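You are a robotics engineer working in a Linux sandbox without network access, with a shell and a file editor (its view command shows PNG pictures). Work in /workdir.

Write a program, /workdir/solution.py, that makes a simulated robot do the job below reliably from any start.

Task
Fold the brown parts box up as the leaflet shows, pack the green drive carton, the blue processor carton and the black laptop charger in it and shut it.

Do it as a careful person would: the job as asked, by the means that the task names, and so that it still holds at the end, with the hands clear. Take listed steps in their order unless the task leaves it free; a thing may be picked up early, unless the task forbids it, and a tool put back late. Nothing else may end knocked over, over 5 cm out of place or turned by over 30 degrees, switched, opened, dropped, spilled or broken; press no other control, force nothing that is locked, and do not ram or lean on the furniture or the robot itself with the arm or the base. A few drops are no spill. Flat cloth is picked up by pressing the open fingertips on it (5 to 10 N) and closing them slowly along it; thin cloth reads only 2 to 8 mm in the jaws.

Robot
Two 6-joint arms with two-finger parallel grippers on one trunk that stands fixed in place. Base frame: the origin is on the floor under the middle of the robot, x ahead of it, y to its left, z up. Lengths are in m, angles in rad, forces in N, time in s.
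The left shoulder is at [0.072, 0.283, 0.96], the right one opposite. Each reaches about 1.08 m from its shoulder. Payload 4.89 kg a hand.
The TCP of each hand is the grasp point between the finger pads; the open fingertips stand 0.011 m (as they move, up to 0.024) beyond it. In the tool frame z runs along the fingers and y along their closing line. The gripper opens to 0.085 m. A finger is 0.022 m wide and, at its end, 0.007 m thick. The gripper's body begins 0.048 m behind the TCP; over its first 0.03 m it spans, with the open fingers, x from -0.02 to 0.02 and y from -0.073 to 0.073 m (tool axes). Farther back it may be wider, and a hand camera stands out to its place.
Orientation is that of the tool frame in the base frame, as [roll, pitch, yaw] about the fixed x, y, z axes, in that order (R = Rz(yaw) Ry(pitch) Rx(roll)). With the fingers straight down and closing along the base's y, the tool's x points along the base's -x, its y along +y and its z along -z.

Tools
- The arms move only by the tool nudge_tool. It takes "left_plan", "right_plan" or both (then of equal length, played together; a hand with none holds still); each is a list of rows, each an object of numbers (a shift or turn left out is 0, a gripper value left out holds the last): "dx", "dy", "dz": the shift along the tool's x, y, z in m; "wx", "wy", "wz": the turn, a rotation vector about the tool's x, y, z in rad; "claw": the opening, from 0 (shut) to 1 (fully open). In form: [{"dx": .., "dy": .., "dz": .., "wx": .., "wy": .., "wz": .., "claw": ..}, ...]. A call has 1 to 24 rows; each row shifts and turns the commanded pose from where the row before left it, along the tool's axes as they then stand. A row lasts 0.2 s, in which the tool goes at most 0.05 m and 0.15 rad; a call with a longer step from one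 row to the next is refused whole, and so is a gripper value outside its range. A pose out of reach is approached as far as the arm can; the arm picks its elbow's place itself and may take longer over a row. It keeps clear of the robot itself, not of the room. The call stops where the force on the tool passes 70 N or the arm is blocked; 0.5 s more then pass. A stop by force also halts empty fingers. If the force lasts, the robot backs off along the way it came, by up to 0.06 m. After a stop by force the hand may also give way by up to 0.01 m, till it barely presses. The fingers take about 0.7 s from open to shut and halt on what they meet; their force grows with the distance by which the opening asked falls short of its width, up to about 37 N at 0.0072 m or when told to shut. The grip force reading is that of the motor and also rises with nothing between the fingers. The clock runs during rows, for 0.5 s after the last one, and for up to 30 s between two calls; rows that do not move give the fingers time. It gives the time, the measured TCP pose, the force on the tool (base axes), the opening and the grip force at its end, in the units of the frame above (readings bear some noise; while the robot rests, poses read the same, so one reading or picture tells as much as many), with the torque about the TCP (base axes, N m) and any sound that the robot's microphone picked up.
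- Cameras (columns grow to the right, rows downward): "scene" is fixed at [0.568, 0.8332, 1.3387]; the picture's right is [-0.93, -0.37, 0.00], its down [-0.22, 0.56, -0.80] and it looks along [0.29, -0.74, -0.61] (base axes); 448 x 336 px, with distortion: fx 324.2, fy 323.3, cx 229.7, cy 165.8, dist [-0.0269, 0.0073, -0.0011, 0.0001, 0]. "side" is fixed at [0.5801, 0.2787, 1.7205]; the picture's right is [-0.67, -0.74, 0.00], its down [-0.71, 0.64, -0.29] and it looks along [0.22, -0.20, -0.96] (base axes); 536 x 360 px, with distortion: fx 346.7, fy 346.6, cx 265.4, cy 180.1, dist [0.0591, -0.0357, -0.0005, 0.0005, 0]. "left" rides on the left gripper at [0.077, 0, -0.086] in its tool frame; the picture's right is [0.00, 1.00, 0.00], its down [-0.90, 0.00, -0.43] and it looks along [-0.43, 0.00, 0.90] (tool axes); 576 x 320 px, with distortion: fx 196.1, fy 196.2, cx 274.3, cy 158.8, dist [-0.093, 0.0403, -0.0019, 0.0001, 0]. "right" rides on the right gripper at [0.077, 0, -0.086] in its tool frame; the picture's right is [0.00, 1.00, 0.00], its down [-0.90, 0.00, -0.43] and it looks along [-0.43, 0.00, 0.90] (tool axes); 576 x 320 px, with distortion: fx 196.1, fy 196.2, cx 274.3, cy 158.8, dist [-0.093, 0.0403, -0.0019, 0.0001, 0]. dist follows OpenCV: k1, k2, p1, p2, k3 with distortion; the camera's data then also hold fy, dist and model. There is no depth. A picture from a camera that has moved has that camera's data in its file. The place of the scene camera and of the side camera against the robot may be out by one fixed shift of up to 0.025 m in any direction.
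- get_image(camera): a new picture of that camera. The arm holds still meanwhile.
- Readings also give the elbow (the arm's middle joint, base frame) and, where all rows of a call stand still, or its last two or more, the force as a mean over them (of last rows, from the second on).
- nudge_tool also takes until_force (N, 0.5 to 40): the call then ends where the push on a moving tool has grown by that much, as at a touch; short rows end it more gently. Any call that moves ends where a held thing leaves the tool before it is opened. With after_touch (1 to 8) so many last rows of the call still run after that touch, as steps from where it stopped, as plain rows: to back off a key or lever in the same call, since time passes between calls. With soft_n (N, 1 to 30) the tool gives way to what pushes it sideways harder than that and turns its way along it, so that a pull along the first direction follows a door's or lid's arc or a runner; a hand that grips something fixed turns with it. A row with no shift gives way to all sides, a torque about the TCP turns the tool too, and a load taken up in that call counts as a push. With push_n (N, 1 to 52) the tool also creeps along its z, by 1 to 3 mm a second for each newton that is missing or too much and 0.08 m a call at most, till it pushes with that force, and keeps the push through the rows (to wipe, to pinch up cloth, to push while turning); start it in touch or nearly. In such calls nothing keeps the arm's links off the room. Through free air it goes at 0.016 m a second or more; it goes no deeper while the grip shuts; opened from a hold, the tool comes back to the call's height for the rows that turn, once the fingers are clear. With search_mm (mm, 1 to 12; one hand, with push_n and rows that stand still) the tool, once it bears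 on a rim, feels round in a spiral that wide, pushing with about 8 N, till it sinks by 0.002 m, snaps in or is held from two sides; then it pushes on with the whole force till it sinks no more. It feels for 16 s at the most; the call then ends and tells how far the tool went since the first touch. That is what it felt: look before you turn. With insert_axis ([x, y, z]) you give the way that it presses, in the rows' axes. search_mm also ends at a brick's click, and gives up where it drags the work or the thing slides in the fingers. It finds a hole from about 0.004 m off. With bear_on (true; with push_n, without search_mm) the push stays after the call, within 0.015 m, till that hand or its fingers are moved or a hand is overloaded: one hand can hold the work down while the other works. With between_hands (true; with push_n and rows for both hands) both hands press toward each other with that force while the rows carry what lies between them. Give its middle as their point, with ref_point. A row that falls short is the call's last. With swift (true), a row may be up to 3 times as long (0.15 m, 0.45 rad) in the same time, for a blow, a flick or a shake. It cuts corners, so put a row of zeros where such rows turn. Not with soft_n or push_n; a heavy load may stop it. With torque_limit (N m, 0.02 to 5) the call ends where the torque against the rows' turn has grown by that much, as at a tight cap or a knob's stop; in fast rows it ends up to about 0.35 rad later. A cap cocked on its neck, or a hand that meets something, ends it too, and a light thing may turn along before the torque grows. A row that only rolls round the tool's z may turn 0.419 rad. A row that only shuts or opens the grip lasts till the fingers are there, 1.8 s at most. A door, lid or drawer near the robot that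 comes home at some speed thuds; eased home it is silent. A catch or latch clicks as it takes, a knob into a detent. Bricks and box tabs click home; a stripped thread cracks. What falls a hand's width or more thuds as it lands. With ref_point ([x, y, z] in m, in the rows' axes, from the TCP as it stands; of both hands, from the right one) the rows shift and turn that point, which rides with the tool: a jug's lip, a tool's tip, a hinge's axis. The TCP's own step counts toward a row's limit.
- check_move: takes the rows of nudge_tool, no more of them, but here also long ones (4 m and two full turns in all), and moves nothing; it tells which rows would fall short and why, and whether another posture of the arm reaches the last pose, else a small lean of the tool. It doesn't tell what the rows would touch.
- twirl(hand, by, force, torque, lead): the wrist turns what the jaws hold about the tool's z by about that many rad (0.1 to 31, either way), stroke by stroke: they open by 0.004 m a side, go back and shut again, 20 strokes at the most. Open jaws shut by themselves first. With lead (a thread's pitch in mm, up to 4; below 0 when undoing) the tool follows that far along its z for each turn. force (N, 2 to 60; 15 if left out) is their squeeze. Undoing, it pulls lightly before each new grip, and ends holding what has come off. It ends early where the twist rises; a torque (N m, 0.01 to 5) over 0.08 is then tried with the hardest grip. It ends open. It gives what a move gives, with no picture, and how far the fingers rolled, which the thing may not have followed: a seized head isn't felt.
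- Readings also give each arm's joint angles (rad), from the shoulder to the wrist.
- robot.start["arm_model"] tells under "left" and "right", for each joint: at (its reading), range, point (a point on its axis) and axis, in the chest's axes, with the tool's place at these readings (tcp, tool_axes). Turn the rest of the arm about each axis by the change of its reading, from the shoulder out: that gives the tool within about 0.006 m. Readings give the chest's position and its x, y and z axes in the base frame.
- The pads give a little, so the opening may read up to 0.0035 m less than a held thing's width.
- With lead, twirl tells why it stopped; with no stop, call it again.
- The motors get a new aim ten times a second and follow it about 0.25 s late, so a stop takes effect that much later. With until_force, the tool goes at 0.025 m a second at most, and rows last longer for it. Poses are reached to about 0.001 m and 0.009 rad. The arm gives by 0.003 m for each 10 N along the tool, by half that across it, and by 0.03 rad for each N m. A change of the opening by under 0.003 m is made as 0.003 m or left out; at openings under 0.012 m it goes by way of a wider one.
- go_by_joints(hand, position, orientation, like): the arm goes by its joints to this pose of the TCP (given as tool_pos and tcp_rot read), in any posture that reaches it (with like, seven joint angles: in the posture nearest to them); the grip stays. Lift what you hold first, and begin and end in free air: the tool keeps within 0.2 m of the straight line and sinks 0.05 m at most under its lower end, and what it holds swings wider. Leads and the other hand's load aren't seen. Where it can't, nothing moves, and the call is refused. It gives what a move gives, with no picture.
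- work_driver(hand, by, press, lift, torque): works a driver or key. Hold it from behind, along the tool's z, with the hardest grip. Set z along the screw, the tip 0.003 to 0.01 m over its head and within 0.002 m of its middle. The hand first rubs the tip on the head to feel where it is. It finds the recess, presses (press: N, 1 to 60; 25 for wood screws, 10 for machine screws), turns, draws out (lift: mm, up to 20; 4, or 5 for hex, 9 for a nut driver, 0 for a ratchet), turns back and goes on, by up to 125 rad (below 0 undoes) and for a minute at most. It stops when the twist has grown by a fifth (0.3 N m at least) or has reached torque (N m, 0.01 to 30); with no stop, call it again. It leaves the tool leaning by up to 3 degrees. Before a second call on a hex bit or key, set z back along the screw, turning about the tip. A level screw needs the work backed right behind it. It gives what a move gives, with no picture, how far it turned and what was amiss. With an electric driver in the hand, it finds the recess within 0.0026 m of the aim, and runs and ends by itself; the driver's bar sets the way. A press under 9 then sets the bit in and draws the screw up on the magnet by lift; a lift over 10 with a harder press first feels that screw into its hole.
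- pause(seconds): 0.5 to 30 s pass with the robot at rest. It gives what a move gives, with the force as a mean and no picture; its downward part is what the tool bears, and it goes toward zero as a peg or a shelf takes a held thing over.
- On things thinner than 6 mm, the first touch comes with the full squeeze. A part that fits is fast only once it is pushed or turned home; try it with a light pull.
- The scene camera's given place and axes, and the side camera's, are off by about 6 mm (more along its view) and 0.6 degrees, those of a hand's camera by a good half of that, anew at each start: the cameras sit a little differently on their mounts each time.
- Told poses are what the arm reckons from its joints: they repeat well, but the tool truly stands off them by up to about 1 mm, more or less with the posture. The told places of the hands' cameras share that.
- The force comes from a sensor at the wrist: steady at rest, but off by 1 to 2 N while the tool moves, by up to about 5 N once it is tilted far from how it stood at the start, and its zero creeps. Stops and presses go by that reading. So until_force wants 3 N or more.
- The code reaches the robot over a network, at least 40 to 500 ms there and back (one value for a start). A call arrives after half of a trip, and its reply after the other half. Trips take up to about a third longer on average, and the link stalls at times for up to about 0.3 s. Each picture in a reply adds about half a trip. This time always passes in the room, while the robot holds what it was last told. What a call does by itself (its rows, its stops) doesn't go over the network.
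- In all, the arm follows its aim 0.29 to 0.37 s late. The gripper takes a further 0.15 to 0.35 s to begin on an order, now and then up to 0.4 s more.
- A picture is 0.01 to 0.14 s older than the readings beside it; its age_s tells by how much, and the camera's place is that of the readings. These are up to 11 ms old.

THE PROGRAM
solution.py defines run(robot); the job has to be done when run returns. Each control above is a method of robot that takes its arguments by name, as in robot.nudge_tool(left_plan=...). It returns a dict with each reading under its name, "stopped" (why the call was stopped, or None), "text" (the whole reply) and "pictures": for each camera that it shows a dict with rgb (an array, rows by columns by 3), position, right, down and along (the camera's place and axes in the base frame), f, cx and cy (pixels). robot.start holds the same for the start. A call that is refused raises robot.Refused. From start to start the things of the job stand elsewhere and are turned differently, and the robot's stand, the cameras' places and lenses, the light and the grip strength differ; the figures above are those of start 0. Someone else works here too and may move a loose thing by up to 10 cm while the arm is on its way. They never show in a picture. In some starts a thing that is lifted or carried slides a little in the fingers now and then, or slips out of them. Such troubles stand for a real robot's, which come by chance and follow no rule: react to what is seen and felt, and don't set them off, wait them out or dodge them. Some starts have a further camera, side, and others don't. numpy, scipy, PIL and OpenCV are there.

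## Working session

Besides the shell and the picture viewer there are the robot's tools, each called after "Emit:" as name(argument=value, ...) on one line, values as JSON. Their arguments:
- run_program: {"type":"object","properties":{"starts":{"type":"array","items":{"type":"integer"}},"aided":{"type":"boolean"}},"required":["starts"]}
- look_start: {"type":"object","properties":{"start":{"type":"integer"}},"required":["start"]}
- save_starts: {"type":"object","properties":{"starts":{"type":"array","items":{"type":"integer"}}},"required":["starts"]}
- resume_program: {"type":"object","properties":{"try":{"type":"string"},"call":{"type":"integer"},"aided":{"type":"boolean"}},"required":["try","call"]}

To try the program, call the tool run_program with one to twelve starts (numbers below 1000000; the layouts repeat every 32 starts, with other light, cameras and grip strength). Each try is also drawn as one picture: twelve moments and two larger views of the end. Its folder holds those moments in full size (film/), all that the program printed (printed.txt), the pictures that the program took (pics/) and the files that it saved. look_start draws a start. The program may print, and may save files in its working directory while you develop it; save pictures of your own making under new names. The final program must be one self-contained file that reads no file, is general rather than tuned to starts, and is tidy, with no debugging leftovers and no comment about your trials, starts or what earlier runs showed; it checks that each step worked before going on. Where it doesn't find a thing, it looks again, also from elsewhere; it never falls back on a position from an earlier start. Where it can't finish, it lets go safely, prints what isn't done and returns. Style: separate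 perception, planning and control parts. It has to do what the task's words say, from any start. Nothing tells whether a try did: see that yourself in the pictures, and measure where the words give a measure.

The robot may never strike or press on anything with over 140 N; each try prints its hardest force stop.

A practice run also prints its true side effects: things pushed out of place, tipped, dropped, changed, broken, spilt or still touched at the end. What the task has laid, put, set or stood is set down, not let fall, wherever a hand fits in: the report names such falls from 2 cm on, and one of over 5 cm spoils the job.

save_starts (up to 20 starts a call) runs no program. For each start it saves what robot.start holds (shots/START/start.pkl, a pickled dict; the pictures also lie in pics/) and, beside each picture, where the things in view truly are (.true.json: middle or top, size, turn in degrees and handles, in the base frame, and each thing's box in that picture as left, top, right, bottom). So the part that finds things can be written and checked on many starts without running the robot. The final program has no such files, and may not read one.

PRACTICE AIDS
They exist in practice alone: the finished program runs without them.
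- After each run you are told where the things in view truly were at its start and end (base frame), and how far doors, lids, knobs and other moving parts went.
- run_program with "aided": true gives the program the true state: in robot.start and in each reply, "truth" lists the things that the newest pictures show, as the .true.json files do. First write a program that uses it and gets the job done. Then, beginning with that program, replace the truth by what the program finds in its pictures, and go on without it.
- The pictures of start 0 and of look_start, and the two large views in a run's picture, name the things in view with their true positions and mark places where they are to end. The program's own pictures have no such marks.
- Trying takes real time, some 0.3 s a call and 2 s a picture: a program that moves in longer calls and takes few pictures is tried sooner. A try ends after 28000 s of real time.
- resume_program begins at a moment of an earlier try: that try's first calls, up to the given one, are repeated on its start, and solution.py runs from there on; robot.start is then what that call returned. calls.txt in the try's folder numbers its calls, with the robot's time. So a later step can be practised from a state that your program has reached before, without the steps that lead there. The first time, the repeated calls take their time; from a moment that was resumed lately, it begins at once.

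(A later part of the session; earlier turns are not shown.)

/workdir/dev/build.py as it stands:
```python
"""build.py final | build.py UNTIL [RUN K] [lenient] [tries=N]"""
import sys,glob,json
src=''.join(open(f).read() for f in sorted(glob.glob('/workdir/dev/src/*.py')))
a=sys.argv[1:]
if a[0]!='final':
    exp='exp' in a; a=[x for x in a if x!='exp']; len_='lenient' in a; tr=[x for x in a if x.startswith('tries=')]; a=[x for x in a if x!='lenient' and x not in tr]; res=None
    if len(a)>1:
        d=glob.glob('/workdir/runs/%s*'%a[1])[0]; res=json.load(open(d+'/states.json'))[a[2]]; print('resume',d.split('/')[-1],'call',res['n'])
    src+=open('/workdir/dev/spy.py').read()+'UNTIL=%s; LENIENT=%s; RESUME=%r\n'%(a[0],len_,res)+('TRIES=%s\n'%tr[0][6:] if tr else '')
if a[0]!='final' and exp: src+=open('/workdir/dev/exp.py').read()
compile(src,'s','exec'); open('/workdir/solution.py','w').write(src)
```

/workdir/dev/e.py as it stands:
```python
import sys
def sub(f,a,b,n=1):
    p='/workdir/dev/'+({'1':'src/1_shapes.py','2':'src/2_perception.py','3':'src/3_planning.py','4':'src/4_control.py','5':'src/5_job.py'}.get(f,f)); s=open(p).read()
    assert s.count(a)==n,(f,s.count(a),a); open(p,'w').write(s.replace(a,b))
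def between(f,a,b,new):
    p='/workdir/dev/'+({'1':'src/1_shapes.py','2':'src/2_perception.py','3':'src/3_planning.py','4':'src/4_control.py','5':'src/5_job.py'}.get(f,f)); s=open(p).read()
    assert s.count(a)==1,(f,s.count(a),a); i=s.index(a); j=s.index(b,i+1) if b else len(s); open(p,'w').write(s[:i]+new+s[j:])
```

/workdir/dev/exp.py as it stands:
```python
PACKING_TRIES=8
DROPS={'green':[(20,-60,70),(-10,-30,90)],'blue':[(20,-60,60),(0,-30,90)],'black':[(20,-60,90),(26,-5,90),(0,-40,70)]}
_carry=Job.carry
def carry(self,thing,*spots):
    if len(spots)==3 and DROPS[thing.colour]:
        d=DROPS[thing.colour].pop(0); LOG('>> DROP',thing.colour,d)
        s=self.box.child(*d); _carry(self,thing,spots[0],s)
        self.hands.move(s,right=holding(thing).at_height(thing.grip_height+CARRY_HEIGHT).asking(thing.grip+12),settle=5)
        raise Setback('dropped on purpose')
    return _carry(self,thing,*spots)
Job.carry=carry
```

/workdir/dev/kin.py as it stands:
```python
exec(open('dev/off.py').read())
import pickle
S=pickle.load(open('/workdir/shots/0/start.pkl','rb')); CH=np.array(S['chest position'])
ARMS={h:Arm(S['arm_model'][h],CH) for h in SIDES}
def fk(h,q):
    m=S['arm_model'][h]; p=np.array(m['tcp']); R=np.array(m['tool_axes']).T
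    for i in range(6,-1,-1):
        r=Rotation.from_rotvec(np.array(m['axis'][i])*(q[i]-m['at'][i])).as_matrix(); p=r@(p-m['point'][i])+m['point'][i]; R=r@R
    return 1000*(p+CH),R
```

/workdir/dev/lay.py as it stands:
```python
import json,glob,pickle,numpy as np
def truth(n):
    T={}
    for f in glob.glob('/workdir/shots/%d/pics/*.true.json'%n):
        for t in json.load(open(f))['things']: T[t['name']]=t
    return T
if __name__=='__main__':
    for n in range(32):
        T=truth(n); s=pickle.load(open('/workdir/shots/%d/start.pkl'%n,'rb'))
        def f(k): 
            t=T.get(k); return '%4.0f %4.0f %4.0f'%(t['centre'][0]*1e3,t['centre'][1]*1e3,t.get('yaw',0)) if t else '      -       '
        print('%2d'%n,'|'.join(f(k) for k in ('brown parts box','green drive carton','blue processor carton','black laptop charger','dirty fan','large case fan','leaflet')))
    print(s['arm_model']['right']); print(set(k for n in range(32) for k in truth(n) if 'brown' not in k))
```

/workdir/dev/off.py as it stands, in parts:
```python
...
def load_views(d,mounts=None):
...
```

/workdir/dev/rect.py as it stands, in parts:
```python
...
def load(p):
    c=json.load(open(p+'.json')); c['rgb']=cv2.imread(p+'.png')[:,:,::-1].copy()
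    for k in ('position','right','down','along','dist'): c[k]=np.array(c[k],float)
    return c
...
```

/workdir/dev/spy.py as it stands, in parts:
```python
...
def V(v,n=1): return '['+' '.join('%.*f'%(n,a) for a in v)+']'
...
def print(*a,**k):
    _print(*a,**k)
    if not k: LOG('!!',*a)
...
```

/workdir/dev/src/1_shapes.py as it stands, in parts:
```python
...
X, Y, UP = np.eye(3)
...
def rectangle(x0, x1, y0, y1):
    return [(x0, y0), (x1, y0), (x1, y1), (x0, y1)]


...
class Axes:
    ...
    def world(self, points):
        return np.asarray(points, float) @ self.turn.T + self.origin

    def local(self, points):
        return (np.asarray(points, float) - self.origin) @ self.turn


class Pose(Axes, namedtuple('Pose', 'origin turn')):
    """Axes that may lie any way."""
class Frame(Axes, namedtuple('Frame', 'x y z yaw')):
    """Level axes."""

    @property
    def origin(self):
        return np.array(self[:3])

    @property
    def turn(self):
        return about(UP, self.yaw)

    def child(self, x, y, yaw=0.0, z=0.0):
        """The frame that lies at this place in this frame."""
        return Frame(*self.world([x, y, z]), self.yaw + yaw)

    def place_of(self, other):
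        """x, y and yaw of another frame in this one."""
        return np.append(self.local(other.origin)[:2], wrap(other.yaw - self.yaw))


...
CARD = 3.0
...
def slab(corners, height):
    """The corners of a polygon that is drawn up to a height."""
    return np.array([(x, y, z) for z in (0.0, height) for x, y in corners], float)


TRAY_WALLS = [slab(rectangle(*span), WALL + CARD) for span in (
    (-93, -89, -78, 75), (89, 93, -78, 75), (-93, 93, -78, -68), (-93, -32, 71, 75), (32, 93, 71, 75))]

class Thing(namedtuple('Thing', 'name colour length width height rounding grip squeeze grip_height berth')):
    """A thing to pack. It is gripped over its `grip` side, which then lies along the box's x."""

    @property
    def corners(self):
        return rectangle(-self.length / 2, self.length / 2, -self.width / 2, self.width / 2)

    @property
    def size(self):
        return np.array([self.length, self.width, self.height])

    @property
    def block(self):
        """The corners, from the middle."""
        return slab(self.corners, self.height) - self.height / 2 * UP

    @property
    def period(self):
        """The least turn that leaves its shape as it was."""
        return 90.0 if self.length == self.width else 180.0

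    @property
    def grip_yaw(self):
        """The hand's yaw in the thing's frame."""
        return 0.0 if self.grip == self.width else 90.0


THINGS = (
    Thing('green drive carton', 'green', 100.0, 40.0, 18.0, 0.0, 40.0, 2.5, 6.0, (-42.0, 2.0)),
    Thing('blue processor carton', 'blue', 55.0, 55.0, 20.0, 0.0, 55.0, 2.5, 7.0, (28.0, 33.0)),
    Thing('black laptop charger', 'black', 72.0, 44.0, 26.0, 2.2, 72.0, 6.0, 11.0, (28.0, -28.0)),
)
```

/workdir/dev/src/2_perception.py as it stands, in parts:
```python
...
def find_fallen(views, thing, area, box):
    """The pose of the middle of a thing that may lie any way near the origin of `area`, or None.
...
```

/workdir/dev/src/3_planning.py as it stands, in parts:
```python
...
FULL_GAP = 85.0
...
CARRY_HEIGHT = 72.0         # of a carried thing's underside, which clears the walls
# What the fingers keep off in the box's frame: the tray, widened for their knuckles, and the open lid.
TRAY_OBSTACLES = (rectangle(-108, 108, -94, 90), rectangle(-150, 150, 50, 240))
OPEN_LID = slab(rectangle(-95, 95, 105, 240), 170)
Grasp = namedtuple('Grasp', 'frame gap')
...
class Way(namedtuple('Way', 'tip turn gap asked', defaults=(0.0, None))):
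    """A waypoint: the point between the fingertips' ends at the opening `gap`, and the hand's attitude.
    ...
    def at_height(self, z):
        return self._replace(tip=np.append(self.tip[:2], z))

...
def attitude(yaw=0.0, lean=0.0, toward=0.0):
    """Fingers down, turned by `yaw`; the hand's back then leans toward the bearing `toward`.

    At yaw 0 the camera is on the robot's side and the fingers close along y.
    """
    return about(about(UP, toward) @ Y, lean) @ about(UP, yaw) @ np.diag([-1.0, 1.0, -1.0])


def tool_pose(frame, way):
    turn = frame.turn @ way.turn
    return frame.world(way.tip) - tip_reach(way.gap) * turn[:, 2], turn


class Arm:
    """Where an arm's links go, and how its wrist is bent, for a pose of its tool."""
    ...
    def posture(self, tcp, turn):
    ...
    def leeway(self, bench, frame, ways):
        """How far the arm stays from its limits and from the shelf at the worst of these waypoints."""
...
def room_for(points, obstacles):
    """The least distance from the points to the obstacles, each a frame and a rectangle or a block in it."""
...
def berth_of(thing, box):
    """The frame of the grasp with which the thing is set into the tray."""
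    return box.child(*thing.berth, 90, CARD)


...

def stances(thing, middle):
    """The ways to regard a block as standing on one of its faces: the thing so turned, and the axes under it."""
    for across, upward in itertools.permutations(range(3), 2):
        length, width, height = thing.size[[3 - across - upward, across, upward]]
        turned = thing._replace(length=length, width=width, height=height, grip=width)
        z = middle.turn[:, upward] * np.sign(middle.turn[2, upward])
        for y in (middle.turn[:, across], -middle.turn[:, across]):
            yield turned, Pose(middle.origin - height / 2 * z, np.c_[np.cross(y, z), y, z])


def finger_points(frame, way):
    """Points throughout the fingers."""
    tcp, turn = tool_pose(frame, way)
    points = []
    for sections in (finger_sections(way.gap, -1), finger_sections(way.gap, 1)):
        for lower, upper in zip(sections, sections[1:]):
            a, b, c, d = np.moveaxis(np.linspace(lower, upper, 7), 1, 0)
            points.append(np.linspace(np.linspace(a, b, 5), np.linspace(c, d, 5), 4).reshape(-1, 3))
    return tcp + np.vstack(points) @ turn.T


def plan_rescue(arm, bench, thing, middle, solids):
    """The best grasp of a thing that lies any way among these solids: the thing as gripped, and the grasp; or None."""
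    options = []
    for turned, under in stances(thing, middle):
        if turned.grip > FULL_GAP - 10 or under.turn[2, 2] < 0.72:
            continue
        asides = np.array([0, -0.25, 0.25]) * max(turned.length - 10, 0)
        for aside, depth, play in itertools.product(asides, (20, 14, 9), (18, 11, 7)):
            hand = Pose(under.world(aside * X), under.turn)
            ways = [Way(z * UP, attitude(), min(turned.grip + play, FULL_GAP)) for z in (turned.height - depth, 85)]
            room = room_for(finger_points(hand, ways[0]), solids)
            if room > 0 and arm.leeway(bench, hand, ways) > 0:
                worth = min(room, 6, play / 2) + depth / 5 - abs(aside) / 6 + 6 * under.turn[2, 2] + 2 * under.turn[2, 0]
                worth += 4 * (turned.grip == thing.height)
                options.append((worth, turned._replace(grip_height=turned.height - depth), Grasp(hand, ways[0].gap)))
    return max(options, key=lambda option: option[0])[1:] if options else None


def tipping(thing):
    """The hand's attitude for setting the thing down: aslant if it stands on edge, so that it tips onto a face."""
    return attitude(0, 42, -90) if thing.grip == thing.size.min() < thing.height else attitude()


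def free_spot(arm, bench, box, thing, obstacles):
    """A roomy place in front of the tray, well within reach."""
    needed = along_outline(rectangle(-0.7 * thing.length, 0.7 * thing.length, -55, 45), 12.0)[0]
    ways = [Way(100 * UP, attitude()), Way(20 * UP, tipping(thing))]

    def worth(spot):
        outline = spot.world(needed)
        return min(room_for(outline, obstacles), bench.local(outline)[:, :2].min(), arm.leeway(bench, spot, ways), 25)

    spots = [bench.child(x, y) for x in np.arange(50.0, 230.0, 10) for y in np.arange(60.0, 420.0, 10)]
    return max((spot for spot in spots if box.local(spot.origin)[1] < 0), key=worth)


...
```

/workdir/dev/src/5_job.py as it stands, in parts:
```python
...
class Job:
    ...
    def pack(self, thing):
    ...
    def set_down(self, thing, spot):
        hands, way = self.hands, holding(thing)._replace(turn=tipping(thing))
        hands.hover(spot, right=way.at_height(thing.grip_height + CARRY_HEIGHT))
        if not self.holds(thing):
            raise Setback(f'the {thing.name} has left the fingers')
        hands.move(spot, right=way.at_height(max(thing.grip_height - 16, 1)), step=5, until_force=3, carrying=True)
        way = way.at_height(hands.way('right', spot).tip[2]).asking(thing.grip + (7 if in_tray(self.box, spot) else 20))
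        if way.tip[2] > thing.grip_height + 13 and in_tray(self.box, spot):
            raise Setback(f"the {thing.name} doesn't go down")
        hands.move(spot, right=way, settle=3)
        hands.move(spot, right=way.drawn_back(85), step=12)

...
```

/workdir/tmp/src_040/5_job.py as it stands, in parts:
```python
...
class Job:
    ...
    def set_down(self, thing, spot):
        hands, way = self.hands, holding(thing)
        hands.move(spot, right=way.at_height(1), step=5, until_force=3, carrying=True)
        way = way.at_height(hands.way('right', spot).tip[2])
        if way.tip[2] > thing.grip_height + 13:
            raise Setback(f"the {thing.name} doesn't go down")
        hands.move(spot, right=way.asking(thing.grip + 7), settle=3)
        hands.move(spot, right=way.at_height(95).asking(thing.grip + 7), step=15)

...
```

```bash
cd /workdir; grep -v -E "look_from|fit moved|tour:" runs/044_start13/log.txt | sed -n '14,75p' | cut -c1-150
```

```text
   find green q [0.88 0.88 0.88 0.80 -0.00 0.81] [1.0 -0.7 -0.4]
   find blue q [0.92] [0.3 -1.1 -0.9]
   find black q [0.84 0.00] [0.6 -0.9 0.1]
   find green q [0.86 0.86 0.86 0.72 0.26 -0.17] [0.5 -0.2 0.1]
#256 grip:485 R[121.8 -228.5 63.9]g60.5 
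#257 grip:486 R[121.8 -228.2 10.2]g60.5 
#258 grip:487 R[121.9 -228.3 6.8]g39.7/6N 
#259 deliver:467 R[121.8 -228.5 57.4]g39.7/6N green[121 -228 60 -27 0] 
>> DROP green (20, -60, 70)
#260 carry:498 R[19.7 -60.1 77.9]g39.7/6N Lbe=91 Rbe=90 bw=35 green[19 -61 80 70 0] 
#261 carry:706 R[19.6 -60.1 79.9]g52.1 green[26 -52 47 79 47] 
!! Trying again, as dropped on purpose.
#262 let_go:53 R[19.2 -60.2 125.3]g52.1 
#263 inspect:93 R[19.1 -60.2 170.6]g52.4 
#267 pack:412 L[-0.1 340.3 220.2] 
   fallen green 4 [27 -52 48] tilt 48 true [26 -52 47] tilt 47 2.1s
#276 grip:485 R[13.1 -114.2 116.1]g36.3 
#277 grip:486 R[22.1 -72.2 70.9]g36.3 
#278 grip:487 R[22.3 -71.3 69.6]g18.0/9N 
#279 deliver:467 R[22.3 -71.3 119.4]g18.0/9N green[26 -51 97 80 47] 
#280 carry:498 R[75.7 -159.0 152.2]g18.0/9N green[75 -158 121 128 89] 
#281 set_down:502 green[75 -137 129 93 47] 
#282 set_down:505 R[75.5 -159.0 65.4]g18.0/10N green[75 -138 43 92 47] stopped in row 18 (right hand): touch ies on the row's line, as far along as 
#283 set_down:509 R[75.5 -160.0 66.5]g38.4 green[75 -142 40 92 41] 
#284 set_down:510 R[77.1 -217.0 129.3]g38.4 green[75 -152 9 92 0] 
   fallen green 4 [75 -153 11] tilt 6 true [75 -152 9] tilt 0 2.3s
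   find green q [0.50 0.13 0.51 0.23 0.16] NONE
   find green q [0.66 0.58 0.22 0.32] [-1.6 -0.1 0.8]
#298 grip:485 R[75.1 -153.7 63.7]g60.1 
#299 grip:486 R[75.1 -153.7 9.5]g60.1 
#300 grip:487 R[75.2 -153.7 5.8]g39.7/8N 
#301 deliver:467 R[75.2 -153.5 55.7][-0.2 -0.5 -1.3]g39.7/8N green[75 -152 59 92 0] 
>> DROP green (-10, -30, 90)
#302 carry:498 R[-9.9 -30.0 78.3][0.2 -0.3 -1.3]g39.7/8N green[-10 -28 81 91 0] 
#303 carry:706 R[-10.0 -30.1 78.9]g52.1 green[-11 -26 37 89 32] 
!! Trying again, as dropped on purpose.
#304 let_go:53 R[-10.2 -30.1 125.9][0.3 0.2 -1.2]g52.1 
#305 inspect:93 R[-9.9 -30.1 170.2]g52.1 
#309 pack:412 L[-0.0 340.0 220.1] 
   fallen green 4 [-11 -26 39] tilt 32 true [-11 -26 37] tilt 32 2.8s
#318 draw:442 R[-11.2 -25.5 79.0] 
#319 draw:443 R[-11.0 -25.0 54.2] stopped in row 8 (right hand): touch ies on the row's line, as far along as t
#321 draw:446 R[-10.7 -24.6 53.8][0.5 1.2 5.9] 
#322 draw:447 R[-1.1 -3.2 50.0][-0.2 -0.8 -0.9] 
#323 draw:448 R[-1.6 -3.3 125.2][0.3 0.3 -1.4] 
   fallen green 4 [-10 -26 37] tilt 31 true [-11 -26 37] tilt 32 2.4s
#332 draw:442 R[-9.4 -26.7 78.3] 
#333 draw:443 R[-10.7 -26.1 54.8] stopped in row 7 (right hand): touch ies on the row's line, as far along as t
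#334 draw:446 R[-10.5 -26.0 54.6][-0.4 0.1 3.2] 
#335 draw:446 R[-10.6 -25.7 54.2][-0.8 -0.1 6.2] 
#336 draw:447 R[-0.8 -3.5 51.0] 
#337 draw:448 R[-1.0 -3.5 122.3] 
   fallen green 4 [-10 -26 38] tilt 31 true [-11 -26 37] tilt 32 2.2s
#346 draw:442 R[-10.8 -25.0 78.7] 
#347 draw:443 R[-10.4 -25.9 54.5] stopped in row 7 (right hand): touch ies on the row's line, as far along as t
#349 draw:446 R[-10.0 -25.6 54.1][-0.4 -0.1 5.2] 
#351 draw:447 R[-1.5 -3.0 50.3] 
#352 draw:448 R[-1.2 -2.6 123.6] 
   fallen green 4 [-11 -27 39] tilt 32 true [-11 -27 37] tilt 32 3.0s
#361 draw:442 R[-10.9 -26.5 78.3] 
#362 draw:443 R[-10.7 -26.0 54.5] stopped in row 7 (right hand): touch ies on the row's line, as far along as t
#363 draw:446 R[-10.4 -25.7 54.2][-0.9 0.4 4.4] 
```

```bash
cd /workdir && cat > tmp/s10.py <<'E'
exec(open('dev/off.py').read()); exec(open('dev/kin.py').read().split('ARMS')[0].split('exec')[0]) if 0 else None
import pickle
st=pickle.load(open('shots/13/start.pkl','rb')); arm=Arm(st['arm_model']['right'],np.array(st['chest position']))
d='044_start13'; V=load_views(d); F=json.load(open('runs/'+d+'/falls.json')); f=F[2]
T=THINGS[f['thing']]; box=Frame(*f['box']); p=find_fallen([V[n] for n in f['views']],T,Frame(*f['area']),box)
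bench=Frame(*json.load(open('runs/'+d+'/states.json'))['17']['bench'])
ground = slab(rectangle(0, 600, 0, 900), -50) + CARD * UP
solids=[(box, block) for block in TRAY_WALLS + [OPEN_LID]] + [(bench, ground)]
for turned,under in stances(T,p):
    if turned.grip>75 or under.turn[2,2]<.72: continue
    for aside in np.array([0,-.25,.25])*(turned.length-10):
        hand=Pose(under.world(aside*X),under.turn); ways=[Way(z*UP,attitude(),turned.grip+11) for z in (turned.height-14,85)]
        po=[arm.posture(*tool_pose(hand,w)) for w in ways]
        print(turned.size,round(under.turn[2,2],2),aside,'room %.1f'%room_for(finger_points(hand,ways[0]),solids),'leeway %.0f'%arm.leeway(bench,hand,ways),[(round(q.spare),round(q.pitch),round(q.roll)) for q in po],arm.most_pitch,arm.most_roll)
E
python3 tmp/s10.py
```

```text
[100.  40.  18.] 0.85 0.0 room 24.9 leeway -60 [(-12, 61, 136), (-57, 56, 138)] 273.000065434959 175.00021824019274
[100.  40.  18.] 0.85 -22.5 room 12.9 leeway -73 [(-26, 61, 137), (-70, 56, 139)] 273.000065434959 175.00021824019274
[100.  40.  18.] 0.85 22.5 room 9.9 leeway -47 [(1, 63, 135), (-44, 55, 137)] 273.000065434959 175.00021824019274
[100.  40.  18.] 0.85 0.0 room 24.9 leeway -60 [(-12, 61, -44), (-57, 56, -42)] 273.000065434959 175.00021824019274
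[100.  40.  18.] 0.85 -22.5 room 9.9 leeway -47 [(1, 63, -45), (-44, 55, -43)] 273.000065434959 175.00021824019274
[100.  40.  18.] 0.85 22.5 room 12.9 leeway -73 [(-26, 61, -43), (-70, 56, -41)] 273.000065434959 175.00021824019274
```

```bash
cd /workdir/dev && PYTHONPATH=. python3 - <<'E'
from e import *
between('3',"def stances(thing, middle):","def finger_points",'''def grasp_axes(thing, middle):
    """Ways to set the fingers across a block that lies any way: the width gripped, and axes whose z is the way out."""
    for across, upward in itertools.permutations(range(3), 2):
        y, along_edge = middle.turn[:, across], middle.turn[:, upward] * np.sign(middle.turn[2, upward])
        for z, sign in itertools.product((along_edge, UP - y[2] * y), (1, -1)):
            if thing.size[across] < FULL_GAP - 10 and z[2] > 0.72 * np.linalg.norm(z):
                z = z / np.linalg.norm(z)
                yield thing.size[across], np.c_[np.cross(sign * y, z), sign * y, z]


''')
between('3',"def plan_rescue","def free_spot",'''def plan_rescue(arm, bench, thing, middle, solids):
    """The best grasp of a thing that lies any way among these solids: the thing as gripped, and the grasp; or None."""
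    options = []
    for grip, turn in grasp_axes(thing, middle):
        length, _, height = abs(turn.T @ middle.turn) @ thing.size
        on_edge = grip == thing.height
        for aside in np.array([0, -0.2, 0.2]) * length:
            hand = Pose(middle.origin + turn @ [aside, 0, -height / 2], turn)
            top = max(z for z in np.arange(height) if np.all(abs(middle.local(hand.world(z * UP))) < thing.size / 2))
            for depth, play in itertools.product((19, 13, 8), (18, 11, 7)):
                ways = [Way(z * UP, attitude(), min(grip + play, FULL_GAP)) for z in (top - depth, height + 65)]
                room = room_for(finger_points(hand, ways[0]), solids)
                if room > 0 and arm.leeway(bench, hand, ways) > 0:
                    worth = min(room, 6, play / 2) + depth / 5 - abs(aside) / 6 + turn[2] @ [2, 0, 4] + 4 * on_edge
                    gripped = thing._replace(length=length, height=height, grip=grip, grip_height=top - depth,
                                             slant=TIPPING_SLANT * on_edge)
                    options.append((worth, gripped, Grasp(hand, ways[0].gap)))
    return max(options, key=lambda option: option[0])[1:] if options else None


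''')
sub('3',"Way(20 * UP, tipping(thing))]","Way(20 * UP, attitude(0, thing.slant, -90))]")
sub('3',"# What the fingers keep off","TIPPING_SLANT = 42.0        # a thing that stands on edge is set down so aslant that it tips onto a face\n# What the fingers keep off")
sub('5',"turn=tipping(thing))","turn=attitude(0, thing.slant, -90))")
between('1',"class Thing(","    @property\n    def corners",'''class Thing(namedtuple('Thing', 'name colour length width height rounding grip squeeze grip_height berth slant',
                       defaults=(0.0,))):
    """A thing to pack. It is gripped over its `grip` side, which then lies along the box's x."""

''')
sub('5',"way.at_height(max(thing.grip_height - 16, 1)), step=5","way.at_height(1), step=5")
sub('exp.py',"'green':[(20,-60,70),(-10,-30,90)]","'green':[(-10,-30,90)]")
E
cd ..; cat > tmp/s10.py <<'E'
exec(open('dev/off.py').read())
import pickle
st=pickle.load(open('shots/13/start.pkl','rb')); arm=Arm(st['arm_model']['right'],np.array(st['chest position']))
for d,idx in (('044_start13',(0,2)),('043_start7',(0,3,25,26,-3))):
  V=load_views(d); F=json.load(open('runs/'+d+'/falls.json'))
  for i in idx:
    f=F[i]; T=THINGS[f['thing']]; box=Frame(*f['box']); p=find_fallen([V[n] for n in f['views']],T,Frame(*f['area']),box)
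    bench=Frame(*json.load(open('runs/'+d+'/states.json'))['17']['bench'])
    ground = slab(rectangle(0, 600, 0, 900), -50) + CARD * UP
    solids=[(box, block) for block in TRAY_WALLS + [OPEN_LID]] + [(bench, ground)]+[(berth_of(o,box).child(0,0,o.grip_yaw),slab(o.corners,o.height)) for o in THINGS[:f['thing']]]
    t=time.process_time(); r=plan_rescue(arm,bench,T,p,solids)
    print(d,i,T.colour,r and (r[0].grip,round(r[0].height),round(r[0].grip_height),r[0].slant,box.local(r[1].frame.world(r[0].grip_height*UP)).round(),r[1].frame.turn[:,2].round(2),r[1].gap),'%.1fs'%(time.process_time()-t))
E
python3 tmp/s10.py; python3 dev/build.py 20 040_start13 17 exp
```

```text
044_start13 0 green (np.float64(18.0), 100, 80, np.float64(42.0), array([ 22., -72.,  70.]), array([-0.1, -0.7,  0.7]), np.float64(36.0)) 0.5s
044_start13 2 green (np.float64(40.0), 69, 25, np.float64(0.0), array([-11., -26.,  30.]), array([ 0., -0.,  1.]), np.float64(58.0)) 0.2s
043_start7 0 green (np.float64(40.0), 18, -1, np.float64(0.0), array([ 21., -99.,  34.]), array([ 0. , -0.7,  0.7]), np.float64(58.0)) 0.2s
043_start7 3 green (np.float64(40.0), 70, 27, np.float64(0.0), array([ -9., -29.,  30.]), array([ 0., -0.,  1.]), np.float64(58.0)) 0.2s
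043_start7 25 black (np.float64(72.0), 48, 27, np.float64(0.0), array([ 20., -43.,  31.]), array([0.1, 0. , 1. ]), 85.0) 0.4s
043_start7 26 black (np.float64(26.0), 44, 24, np.float64(42.0), array([  69., -218.,   25.]), array([-0., -0.,  1.]), np.float64(44.0)) 0.5s
043_start7 -3 black (np.float64(72.0), 29, 19, np.float64(0.0), array([ 26., -27.,  25.]), array([0.1, 0. , 1. ]), np.float64(79.0)) 0.4s
resume 040_start13 call 237
```

```bash
cd /workdir && sed -i 's|+ depth / 5 - abs(aside) / 6|+ depth / 3 - abs(aside) / 6|' dev/src/3_planning.py && python3 dev/build.py 20 040_start13 17 exp
```

```text
resume 040_start13 call 237
```

Emit:
resume_program(try="040_start13", call=237, aided=true)

```text
start 13: the program ran to its end; ended at 1281 s after 337 calls; force stops 0; side effects: black laptop charger was let fall 5 cm into its place; picture: runs/045_start13/film.png
truly, at the start (base frame, m): brown parts box middle [0.77, 0.171, 0.741], turned -38.0 degrees; green drive carton middle [0.912, -0.074, 0.749], turned -28.0 degrees; brown parts box inside top [0.771, 0.173, 0.743], turned -38.0 degrees; blue processor carton middle [0.672, -0.025, 0.75], turned -38.0 degrees; black laptop charger middle [0.706, -0.123, 0.753], turned 149.0 degrees; brown parts box left back ear middle [0.739, 0.323, 0.741], turned to 0.0 degrees (shut 90.0, open 0.0); brown parts box left lid wing middle [0.809, 0.397, 0.741], turned to 0.0 degrees (shut 90.0, open 0.0); large fan rotor middle [0.96, -0.33, 0.961], turned to 0.0 degrees (shut 0.0, open 360.0); large case fan middle [0.96, -0.33, 0.96], turned -90.0 degrees; brown parts box left side middle [0.677, 0.243, 0.741], turned to 0.0 degrees (shut 90.0, open 0.0); brown parts box inner wall middle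 [0.673, 0.045, 0.741], turned to -0.0 degrees (shut 90.0, open 0.0); brown parts box wall top middle [0.69, 0.067, 0.741], turned to -0.0 degrees (shut 90.0, open 0.0); brown parts box right front ear middle [0.801, 0.019, 0.741], turned to -0.0 degrees (shut 90.0, open 0.0); brown parts box back wall middle [0.832, 0.253, 0.741], turned to -0.0 degrees (shut 90.0, open 0.0); dirty fan middle [0.71, 0.61, 0.752], turned -90.0 degrees; brown parts box lid middle [0.892, 0.33, 0.741], turned to 0.0 degrees (shut 90.0, open 0.0)
truly, at the end (base frame, m): brown parts box middle [0.688, 0.149, 0.741], turned -1.0 degrees; green drive carton middle [0.643, 0.152, 0.752], turned -91.0 degrees; brown parts box inside top [0.688, 0.151, 0.743], turned -1.0 degrees; blue processor carton middle [0.717, 0.181, 0.753], turned 89.0 degrees; black laptop charger middle [0.716, 0.12, 0.756], turned -1.0 degrees; brown parts box lid flap middle [0.691, 0.376, 0.871], turned to 81.1 degrees (shut 90.0, open 0.0); brown parts box wall top middle [0.687, 0.076, 0.793], turned to 80.1 degrees (shut 90.0, open 0.0); brown parts box inner wall middle [0.687, 0.08, 0.769], turned to 99.0 degrees (shut 90.0, open 0.0); brown parts box front wall middle [0.687, 0.073, 0.767], turned to 89.5 degrees (shut 90.0, open 0.0); brown parts box right side middle [0.779, 0.148, 0.767], turned to 90.4 degrees (shut 90.0, open 0.0); brown parts box lid middle [0.69, 0.327, 0.811], turned to -0.8 degrees (shut 90.0, open 0.0); brown parts box right lid wing middle [0.778, 0.317, 0.829], turned to 88.5 degrees (shut 90.0, open 0.0); brown parts box left lid wing middle [0.603, 0.32, 0.829], turned to 89.2 degrees (shut 90.0, open 0.0); dirty fan middle [0.71, 0.61, 0.752], turned -90.0 degrees; brown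 parts box right back ear middle [0.752, 0.221, 0.767], turned to 90.2 degrees (shut 90.0, open 0.0); brown parts box left side middle [0.596, 0.151, 0.767], turned to 90.4 degrees (shut 90.0, open 0.0)
truly, parts that move: brown parts box left back ear turns from 90 (shut) to 0 (open) degrees: 0 at the start, 0 to 90.6 on the way, 90.6 at the end; brown parts box left lid wing turns from 90 (shut) to 0 (open) degrees: 0 at the start, 0 to 89.2 on the way, 89.2 at the end; large fan rotor turns from 0 (shut) to 360 (open) degrees: 0 at the start, 0 to 0 on the way, 0 at the end; brown parts box left side turns from 90 (shut) to 0 (open) degrees: 0 at the start, 0 to 90.4 on the way, 90.4 at the end; brown parts box inner wall turns from 90 (shut) to 0 (open) degrees: -0 at the start, -0 to 99.2 on the way, 99 at the end; brown parts box wall top turns from 90 (shut) to 0 (open) degrees: -0 at the start, -0 to 80.1 on the way, 80.1 at the end; brown parts box right front ear turns from 90 (shut) to 0 (open) degrees: -0 at the start, -0 to -0 on the way, -0 at the end; brown parts box back wall turns from 90 (shut) to 0 (open) degrees: -0 at the start, -0 to 35.3 on the way, 35.3 at the end
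Trying again, as dropped on purpose.
Trying again, as dropped on purpose.
Trying again, as dropped on purpose.
Trying again, as dropped on purpose.
Trying again, as the black laptop charger has left the fingers.
Trying again, as dropped on purpose.
Trying again, as dropped on purpose.
```

```bash
cd /workdir && grep -E ">> DROP|fallen|^!!|== |draw:443" runs/045_start13/log.txt | cut -c1-80 | sed 's/Trying again, as //' | head -70
```

```text
== 17 pack the green drive carton (t=0) bench [629.6 -170.5 739.8 -0.1] box [686
#245 draw:443 R[229.6 -221.9 19.6] stopped in row 8 (right hand): touch ies on t
>> DROP green (-10, -30, 90)
!! dropped on purpose.
   fallen green 4 [-1 -24 37] tilt 31 true [-1 -24 37] tilt 32 1.9s
   fallen green 4 [122 -190 12] tilt 3 true [122 -190 9] tilt 0 1.5s
== 18 pack the blue processor carton (t=750) bench [629.6 -170.5 739.8 -0.1] box
>> DROP blue (20, -60, 60)
!! dropped on purpose.
   fallen blue 4 [42 -38 34] tilt 87 true [42 -38 30] tilt 90 2.7s
   fallen blue 4 [63 -175 13] tilt 0 true [63 -175 10] tilt 0 1.4s
>> DROP blue (0, -30, 90)
!! dropped on purpose.
   fallen blue 4 [5 -33 25] tilt 17 true [6 -32 22] tilt 19 1.9s
   fallen blue 4 [73 -169 12] tilt 2 true [74 -169 10] tilt 0 1.3s
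== 19 pack the black laptop charger (t=942) bench [629.6 -170.5 739.8 -0.1] box 
>> DROP black (20, -60, 90)
!! dropped on purpose.
   fallen black 4 [15 -36 36] tilt 78 true [20 -38 25] tilt 90 1.7s
   fallen black 4 [-11 -243 23] tilt 88 true [-11 -242 22] tilt 90 2.1s
!! the black laptop charger has left the fingers.
   fallen black 4 [2 -161 14] tilt 1 true [3 -161 13] tilt 0 1.9s
>> DROP black (26, -5, 90)
!! dropped on purpose.
   fallen black 4 [25 -46 29] tilt 86 true [26 -46 25] tilt 90 1.8s
   fallen black 4 [-6 -241 23] tilt 89 true [-7 -240 22] tilt 90 2.2s
   fallen black 4 [25 -239 14] tilt 1 true [25 -239 13] tilt 0 1.4s
>> DROP black (0, -40, 70)
!! dropped on purpose.
   fallen black 4 [18 -27 19] tilt 7 true [19 -29 16] tilt 0 1.7s
   fallen black 4 [10 -231 15] tilt 5 true [9 -230 13] tilt 0 1.5s
== end t=1281 Ls=90 Rs=90 Lbe=91 Rbe=90 fw=90 wt=80 iw=99 bw=35 lid=-1 flap=81 L
```

```bash
cd /workdir && cp -r dev/src tmp/src_045 && python3 dev/build.py 22
```

```text
(no output)
```

Emit:
run_program(starts=[9,12,14,15,17,18,19,21,1,3], aided=true)

```text
start 9: the program ran to its end; ended at 797 s after 316 calls; force stops 0; side effects: none; picture: runs/046_start9/film.png
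truly, at the start (base frame, m): brown parts box middle [0.754, 0.135, 0.741], turned 5.0 degrees; green drive carton middle [0.766, -0.129, 0.749], turned -117.0 degrees; brown parts box inside top [0.754, 0.137, 0.743], turned 5.0 degrees; blue processor carton middle [0.646, -0.146, 0.75], turned -104.0 degrees; black laptop charger middle [0.919, -0.127, 0.753], turned 103.0 degrees; brown parts box lid middle [0.739, 0.334, 0.741], turned to 0.0 degrees (shut 90.0, open 0.0); brown parts box lid flap middle [0.731, 0.426, 0.741], turned to 0.0 degrees (shut 90.0, open 0.0); brown parts box left lid wing middle [0.632, 0.329, 0.741], turned to 0.0 degrees (shut 90.0, open 0.0); large fan rotor middle [0.91, -0.38, 0.961], turned to 0.0 degrees (shut 0.0, open 360.0); large case fan middle [0.91, -0.38, 0.96], turned -90.0 degrees; brown parts box back wall middle [0.746, 0.237, 0.741], turned to -0.0 degrees (shut 90.0, open 0.0); brown parts box right lid wing middle [0.844, 0.346, 0.741], turned to 0.0 degrees (shut 90.0, open 0.0); brown parts box left back ear middle [0.63, 0.228, 0.741], turned to 0.0 degrees (shut 90.0, open 0.0); dirty fan middle [0.66, 0.56, 0.752], turned -90.0 degrees; brown parts box right back ear middle [0.863, 0.246, 0.741], turned to 0.0 degrees (shut 90.0, open 0.0); small fan rotor middle [0.91, -0.52, 0.961], turned to 0.0 degrees (shut 0.0, open 360.0)
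truly, at the end (base frame, m): brown parts box middle [0.687, 0.112, 0.741], turned 0.0 degrees; green drive carton middle [0.646, 0.113, 0.752], turned -90.0 degrees; brown parts box inside top [0.687, 0.114, 0.743], turned 0.0 degrees; blue processor carton middle [0.716, 0.145, 0.753], turned -90.0 degrees; black laptop charger middle [0.716, 0.083, 0.756], turned 179.0 degrees; brown parts box wall top middle [0.687, 0.039, 0.793], turned to 81.0 degrees (shut 90.0, open 0.0); brown parts box lid flap middle [0.687, 0.047, 0.773], turned to 87.7 degrees (shut 90.0, open 0.0); brown parts box front wall middle [0.687, 0.035, 0.767], turned to 89.5 degrees (shut 90.0, open 0.0); brown parts box inner wall middle [0.687, 0.042, 0.768], turned to 98.1 degrees (shut 90.0, open 0.0); brown parts box lid middle [0.687, 0.119, 0.793], turned to 92.0 degrees (shut 90.0, open 0.0); brown parts box right front ear middle [0.749, 0.039, 0.767], turned to 89.6 degrees (shut 90.0, open 0.0); brown parts box left front ear middle [0.625, 0.039, 0.767], turned to 89.6 degrees (shut 90.0, open 0.0); brown parts box right lid wing middle [0.775, 0.116, 0.774], turned to 88.1 degrees (shut 90.0, open 0.0); brown parts box left lid wing middle [0.6, 0.116, 0.774], turned to 89.9 degrees (shut 90.0, open 0.0); brown parts box right side middle [0.779, 0.112, 0.767], turned to 90.4 degrees (shut 90.0, open 0.0); brown parts box left side middle [0.596, 0.112, 0.767], turned to 90.3 degrees (shut 90.0, open 0.0)
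truly, parts that move: brown parts box lid turns from 90 (shut) to 0 (open) degrees: 0 at the start, -0.8 to 92.2 on the way, 92 at the end; brown parts box lid flap turns from 90 (shut) to 0 (open) degrees: 0 at the start, 0 to 137 on the way, 87.7 at the end; brown parts box left lid wing turns from 90 (shut) to 0 (open) degrees: 0 at the start, -4.2 to 150.4 on the way, 89.9 at the end; large fan rotor turns from 0 (shut) to 360 (open) degrees: 0 at the start, 0 to 0 on the way, 0 at the end; brown parts box back wall turns from 90 (shut) to 0 (open) degrees: -0 at the start, -0.1 to 90.5 on the way, 90.4 at the end; brown parts box right lid wing turns from 90 (shut) to 0 (open) degrees: 0 at the start, 0 to 146.3 on the way, 88.1 at the end; brown parts box left back ear turns from 90 (shut) to 0 (open) degrees: 0 at the start, -46.7 to 167.6 on the way, 90.4 at the end; brown parts box right back ear turns from 90 (shut) to 0 (open) degrees: 0 at the start, -53.7 to 167.7 on the way, 90.8 at the end

start 12: the program ran to its end; ended at 814 s after 316 calls; force stops 0; side effects: none; picture: runs/046_start12/film.png
truly, at the start (base frame, m): brown parts box middle [0.732, 0.151, 0.741], turned -3.0 degrees; green drive carton middle [0.796, -0.12, 0.749], turned -140.0 degrees; brown parts box inside top [0.732, 0.152, 0.743], turned -3.0 degrees; blue processor carton middle [0.662, -0.15, 0.75], turned 156.0 degrees; black laptop charger middle [0.909, -0.17, 0.753], turned -19.0 degrees; large fan rotor middle [0.91, -0.38, 0.961], turned to 0.0 degrees (shut 0.0, open 360.0); large case fan middle [0.91, -0.38, 0.96], turned -90.0 degrees; brown parts box left lid wing middle [0.637, 0.359, 0.741], turned to 0.0 degrees (shut 90.0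, open 0.0); brown parts box left back ear middle [0.621, 0.259, 0.741], turned to 0.0 degrees (shut 90.0, open 0.0); brown parts box lid middle [0.743, 0.35, 0.741], turned to 0.0 degrees (shut 90.0, open 0.0); brown parts box back wall middle [0.737, 0.253, 0.741], turned to -0.0 degrees (shut 90.0, open 0.0); brown parts box lid flap middle [0.748, 0.442, 0.741], turned to 0.0 degrees (shut 90.0, open 0.0); brown parts box left side middle [0.615, 0.157, 0.741], turned to 0.0 degrees (shut 90.0, open 0.0); small fan rotor middle [0.91, -0.52, 0.961], turned to 0.0 degrees (shut 0.0, open 360.0); small case fan middle [0.91, -0.52, 0.96], turned -90.0 degrees; dirty fan middle [0.66, 0.56, 0.752], turned -90.0 degrees
truly, at the end (base frame, m): brown parts box middle [0.686, 0.113, 0.741], turned 0.0 degrees; green drive carton middle [0.645, 0.114, 0.752], turned -90.0 degrees; brown parts box inside top [0.686, 0.115, 0.743], turned 0.0 degrees; blue processor carton middle [0.715, 0.145, 0.753], turned 180.0 degrees; black laptop charger middle [0.715, 0.084, 0.756], turned 0.0 degrees; brown parts box wall top middle [0.686, 0.039, 0.793], turned to 80.3 degrees (shut 90.0, open 0.0); brown parts box lid flap middle [0.686, 0.048, 0.772], turned to 87.6 degrees (shut 90.0, open 0.0); brown parts box front wall middle [0.686, 0.036, 0.767], turned to 89.5 degrees (shut 90.0, open 0.0); brown parts box inner wall middle [0.686, 0.043, 0.769], turned to 98.8 degrees (shut 90.0, open 0.0); brown parts box lid middle [0.686, 0.12, 0.793], turned to 92.1 degrees (shut 90.0, open 0.0); brown parts box left front ear middle [0.624, 0.04, 0.767], turned to 89.6 degrees (shut 90.0, open 0.0); brown parts box right front ear middle [0.748, 0.039, 0.767], turned to 89.6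 degrees (shut 90.0, open 0.0); brown parts box right lid wing middle [0.773, 0.116, 0.774], turned to 88.4 degrees (shut 90.0, open 0.0); brown parts box left lid wing middle [0.598, 0.117, 0.774], turned to 88.1 degrees (shut 90.0, open 0.0); brown parts box left side middle [0.595, 0.113, 0.767], turned to 90.6 degrees (shut 90.0, open 0.0); brown parts box right side middle [0.777, 0.113, 0.767], turned to 90.6 degrees (shut 90.0, open 0.0)
truly, parts that move: large fan rotor turns from 0 (shut) to 360 (open) degrees: 0 at the start, 0 to 0 on the way, 0 at the end; brown parts box left lid wing turns from 90 (shut) to 0 (open) degrees: 0 at the start, -4.8 to 147.3 on the way, 88.1 at the end; brown parts box left back ear turns from 90 (shut) to 0 (open) degrees: 0 at the start, -49.4 to 163.6 on the way, 89.3 at the end; brown parts box lid turns from 90 (shut) to 0 (open) degrees: 0 at the start, -0.7 to 92.2 on the way, 92.1 at the end; brown parts box back wall turns from 90 (shut) to 0 (open) degrees: -0 at the start, -0 to 90.5 on the way, 90.4 at the end; brown parts box lid flap turns from 90 (shut) to 0 (open) degrees: 0 at the start, 0 to 136.3 on the way, 87.6 at the end; brown parts box left side turns from 90 (shut) to 0 (open) degrees: 0 at the start, -2.4 to 152 on the way, 90.6 at the end; small fan rotor turns from 0 (shut) to 360 (open) degrees: 0 at the start, 0 to 0 on the way, 0 at the end

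start 14: the program ran to its end; ended at 887 s after 323 calls; force stops 0; side effects: none; picture: runs/046_start14/film.png
truly, at the start (base frame, m): brown parts box middle [0.803, 0.161, 0.741], turned 6.0 degrees; green drive carton middle [0.856, -0.132, 0.749], turned -117.0 degrees; brown parts box inside top [0.803, 0.162, 0.743], turned 6.0 degrees; blue processor carton middle [0.647, -0.114, 0.75], turned 74.0 degrees; black laptop charger middle [0.959, -0.03, 0.753], turned -175.0 degrees; brown parts box left lid wing middle [0.677, 0.351, 0.741], turned to 0.0 degrees (shut 90.0, open 0.0); brown parts box left back ear middle [0.677, 0.25, 0.741], turned to 0.0 degrees (shut 90.0, open 0.0); large fan rotor middle [0.91, -0.38, 0.961], turned to 0.0 degrees (shut 0.0, open 360.0); large case fan middle [0.91, -0.38, 0.96], turned -90.0 degrees; brown parts box left side middle [0.687, 0.149, 0.741], turned to 0.0 degrees (shut 90.0, open 0.0); brown parts box lid middle [0.783, 0.359, 0.741], turned to 0.0 degrees (shut 90.0, open 0.0); brown parts box back wall middle [0.793, 0.262, 0.741], turned to -0.0 degrees (shut 90.0, open 0.0); brown parts box lid flap middle [0.774, 0.451, 0.741], turned to 0.0 degrees (shut 90.0, open 0.0); dirty fan middle [0.66, 0.56, 0.752], turned -90.0 degrees; brown parts box left front ear middle [0.697, 0.047, 0.741], turned to -0.0 degrees (shut 90.0, open 0.0); small fan rotor middle [0.91, -0.52, 0.961], turned to 0.0 degrees (shut 0.0, open 360.0)
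truly, at the end (base frame, m): brown parts box middle [0.686, 0.109, 0.741], turned -1.0 degrees; green drive carton middle [0.645, 0.111, 0.752], turned -91.0 degrees; brown parts box inside top [0.686, 0.111, 0.743], turned -1.0 degrees; blue processor carton middle [0.716, 0.142, 0.753], turned 90.0 degrees; black laptop charger middle [0.715, 0.081, 0.756], turned 179.0 degrees; brown parts box wall top middle [0.686, 0.036, 0.793], turned to 82.6 degrees (shut 90.0, open 0.0); brown parts box lid flap middle [0.686, 0.044, 0.772], turned to 87.4 degrees (shut 90.0, open 0.0); brown parts box front wall middle [0.686, 0.033, 0.767], turned to 89.5 degrees (shut 90.0, open 0.0); brown parts box inner wall middle [0.686, 0.04, 0.768], turned to 96.5 degrees (shut 90.0, open 0.0); brown parts box lid middle [0.686, 0.116, 0.793], turned to 92.2 degrees (shut 90.0, open 0.0); brown parts box right front ear middle [0.747, 0.035, 0.767], turned to 89.6 degrees (shut 90.0, open 0.0); brown parts box left front ear middle [0.624, 0.037, 0.767], turned to 89.6 degrees (shut 90.0, open 0.0); brown parts box right lid wing middle [0.774, 0.112, 0.773], turned to 88.4 degrees (shut 90.0, open 0.0); brown parts box left lid wing middle [0.599, 0.114, 0.773], turned to 89.9 degrees (shut 90.0, open 0.0); brown parts box right side middle [0.778, 0.108, 0.767], turned to 90.6 degrees (shut 90.0, open 0.0); brown parts box left side middle [0.595, 0.11, 0.767], turned to 90.6 degrees (shut 90.0, open 0.0)
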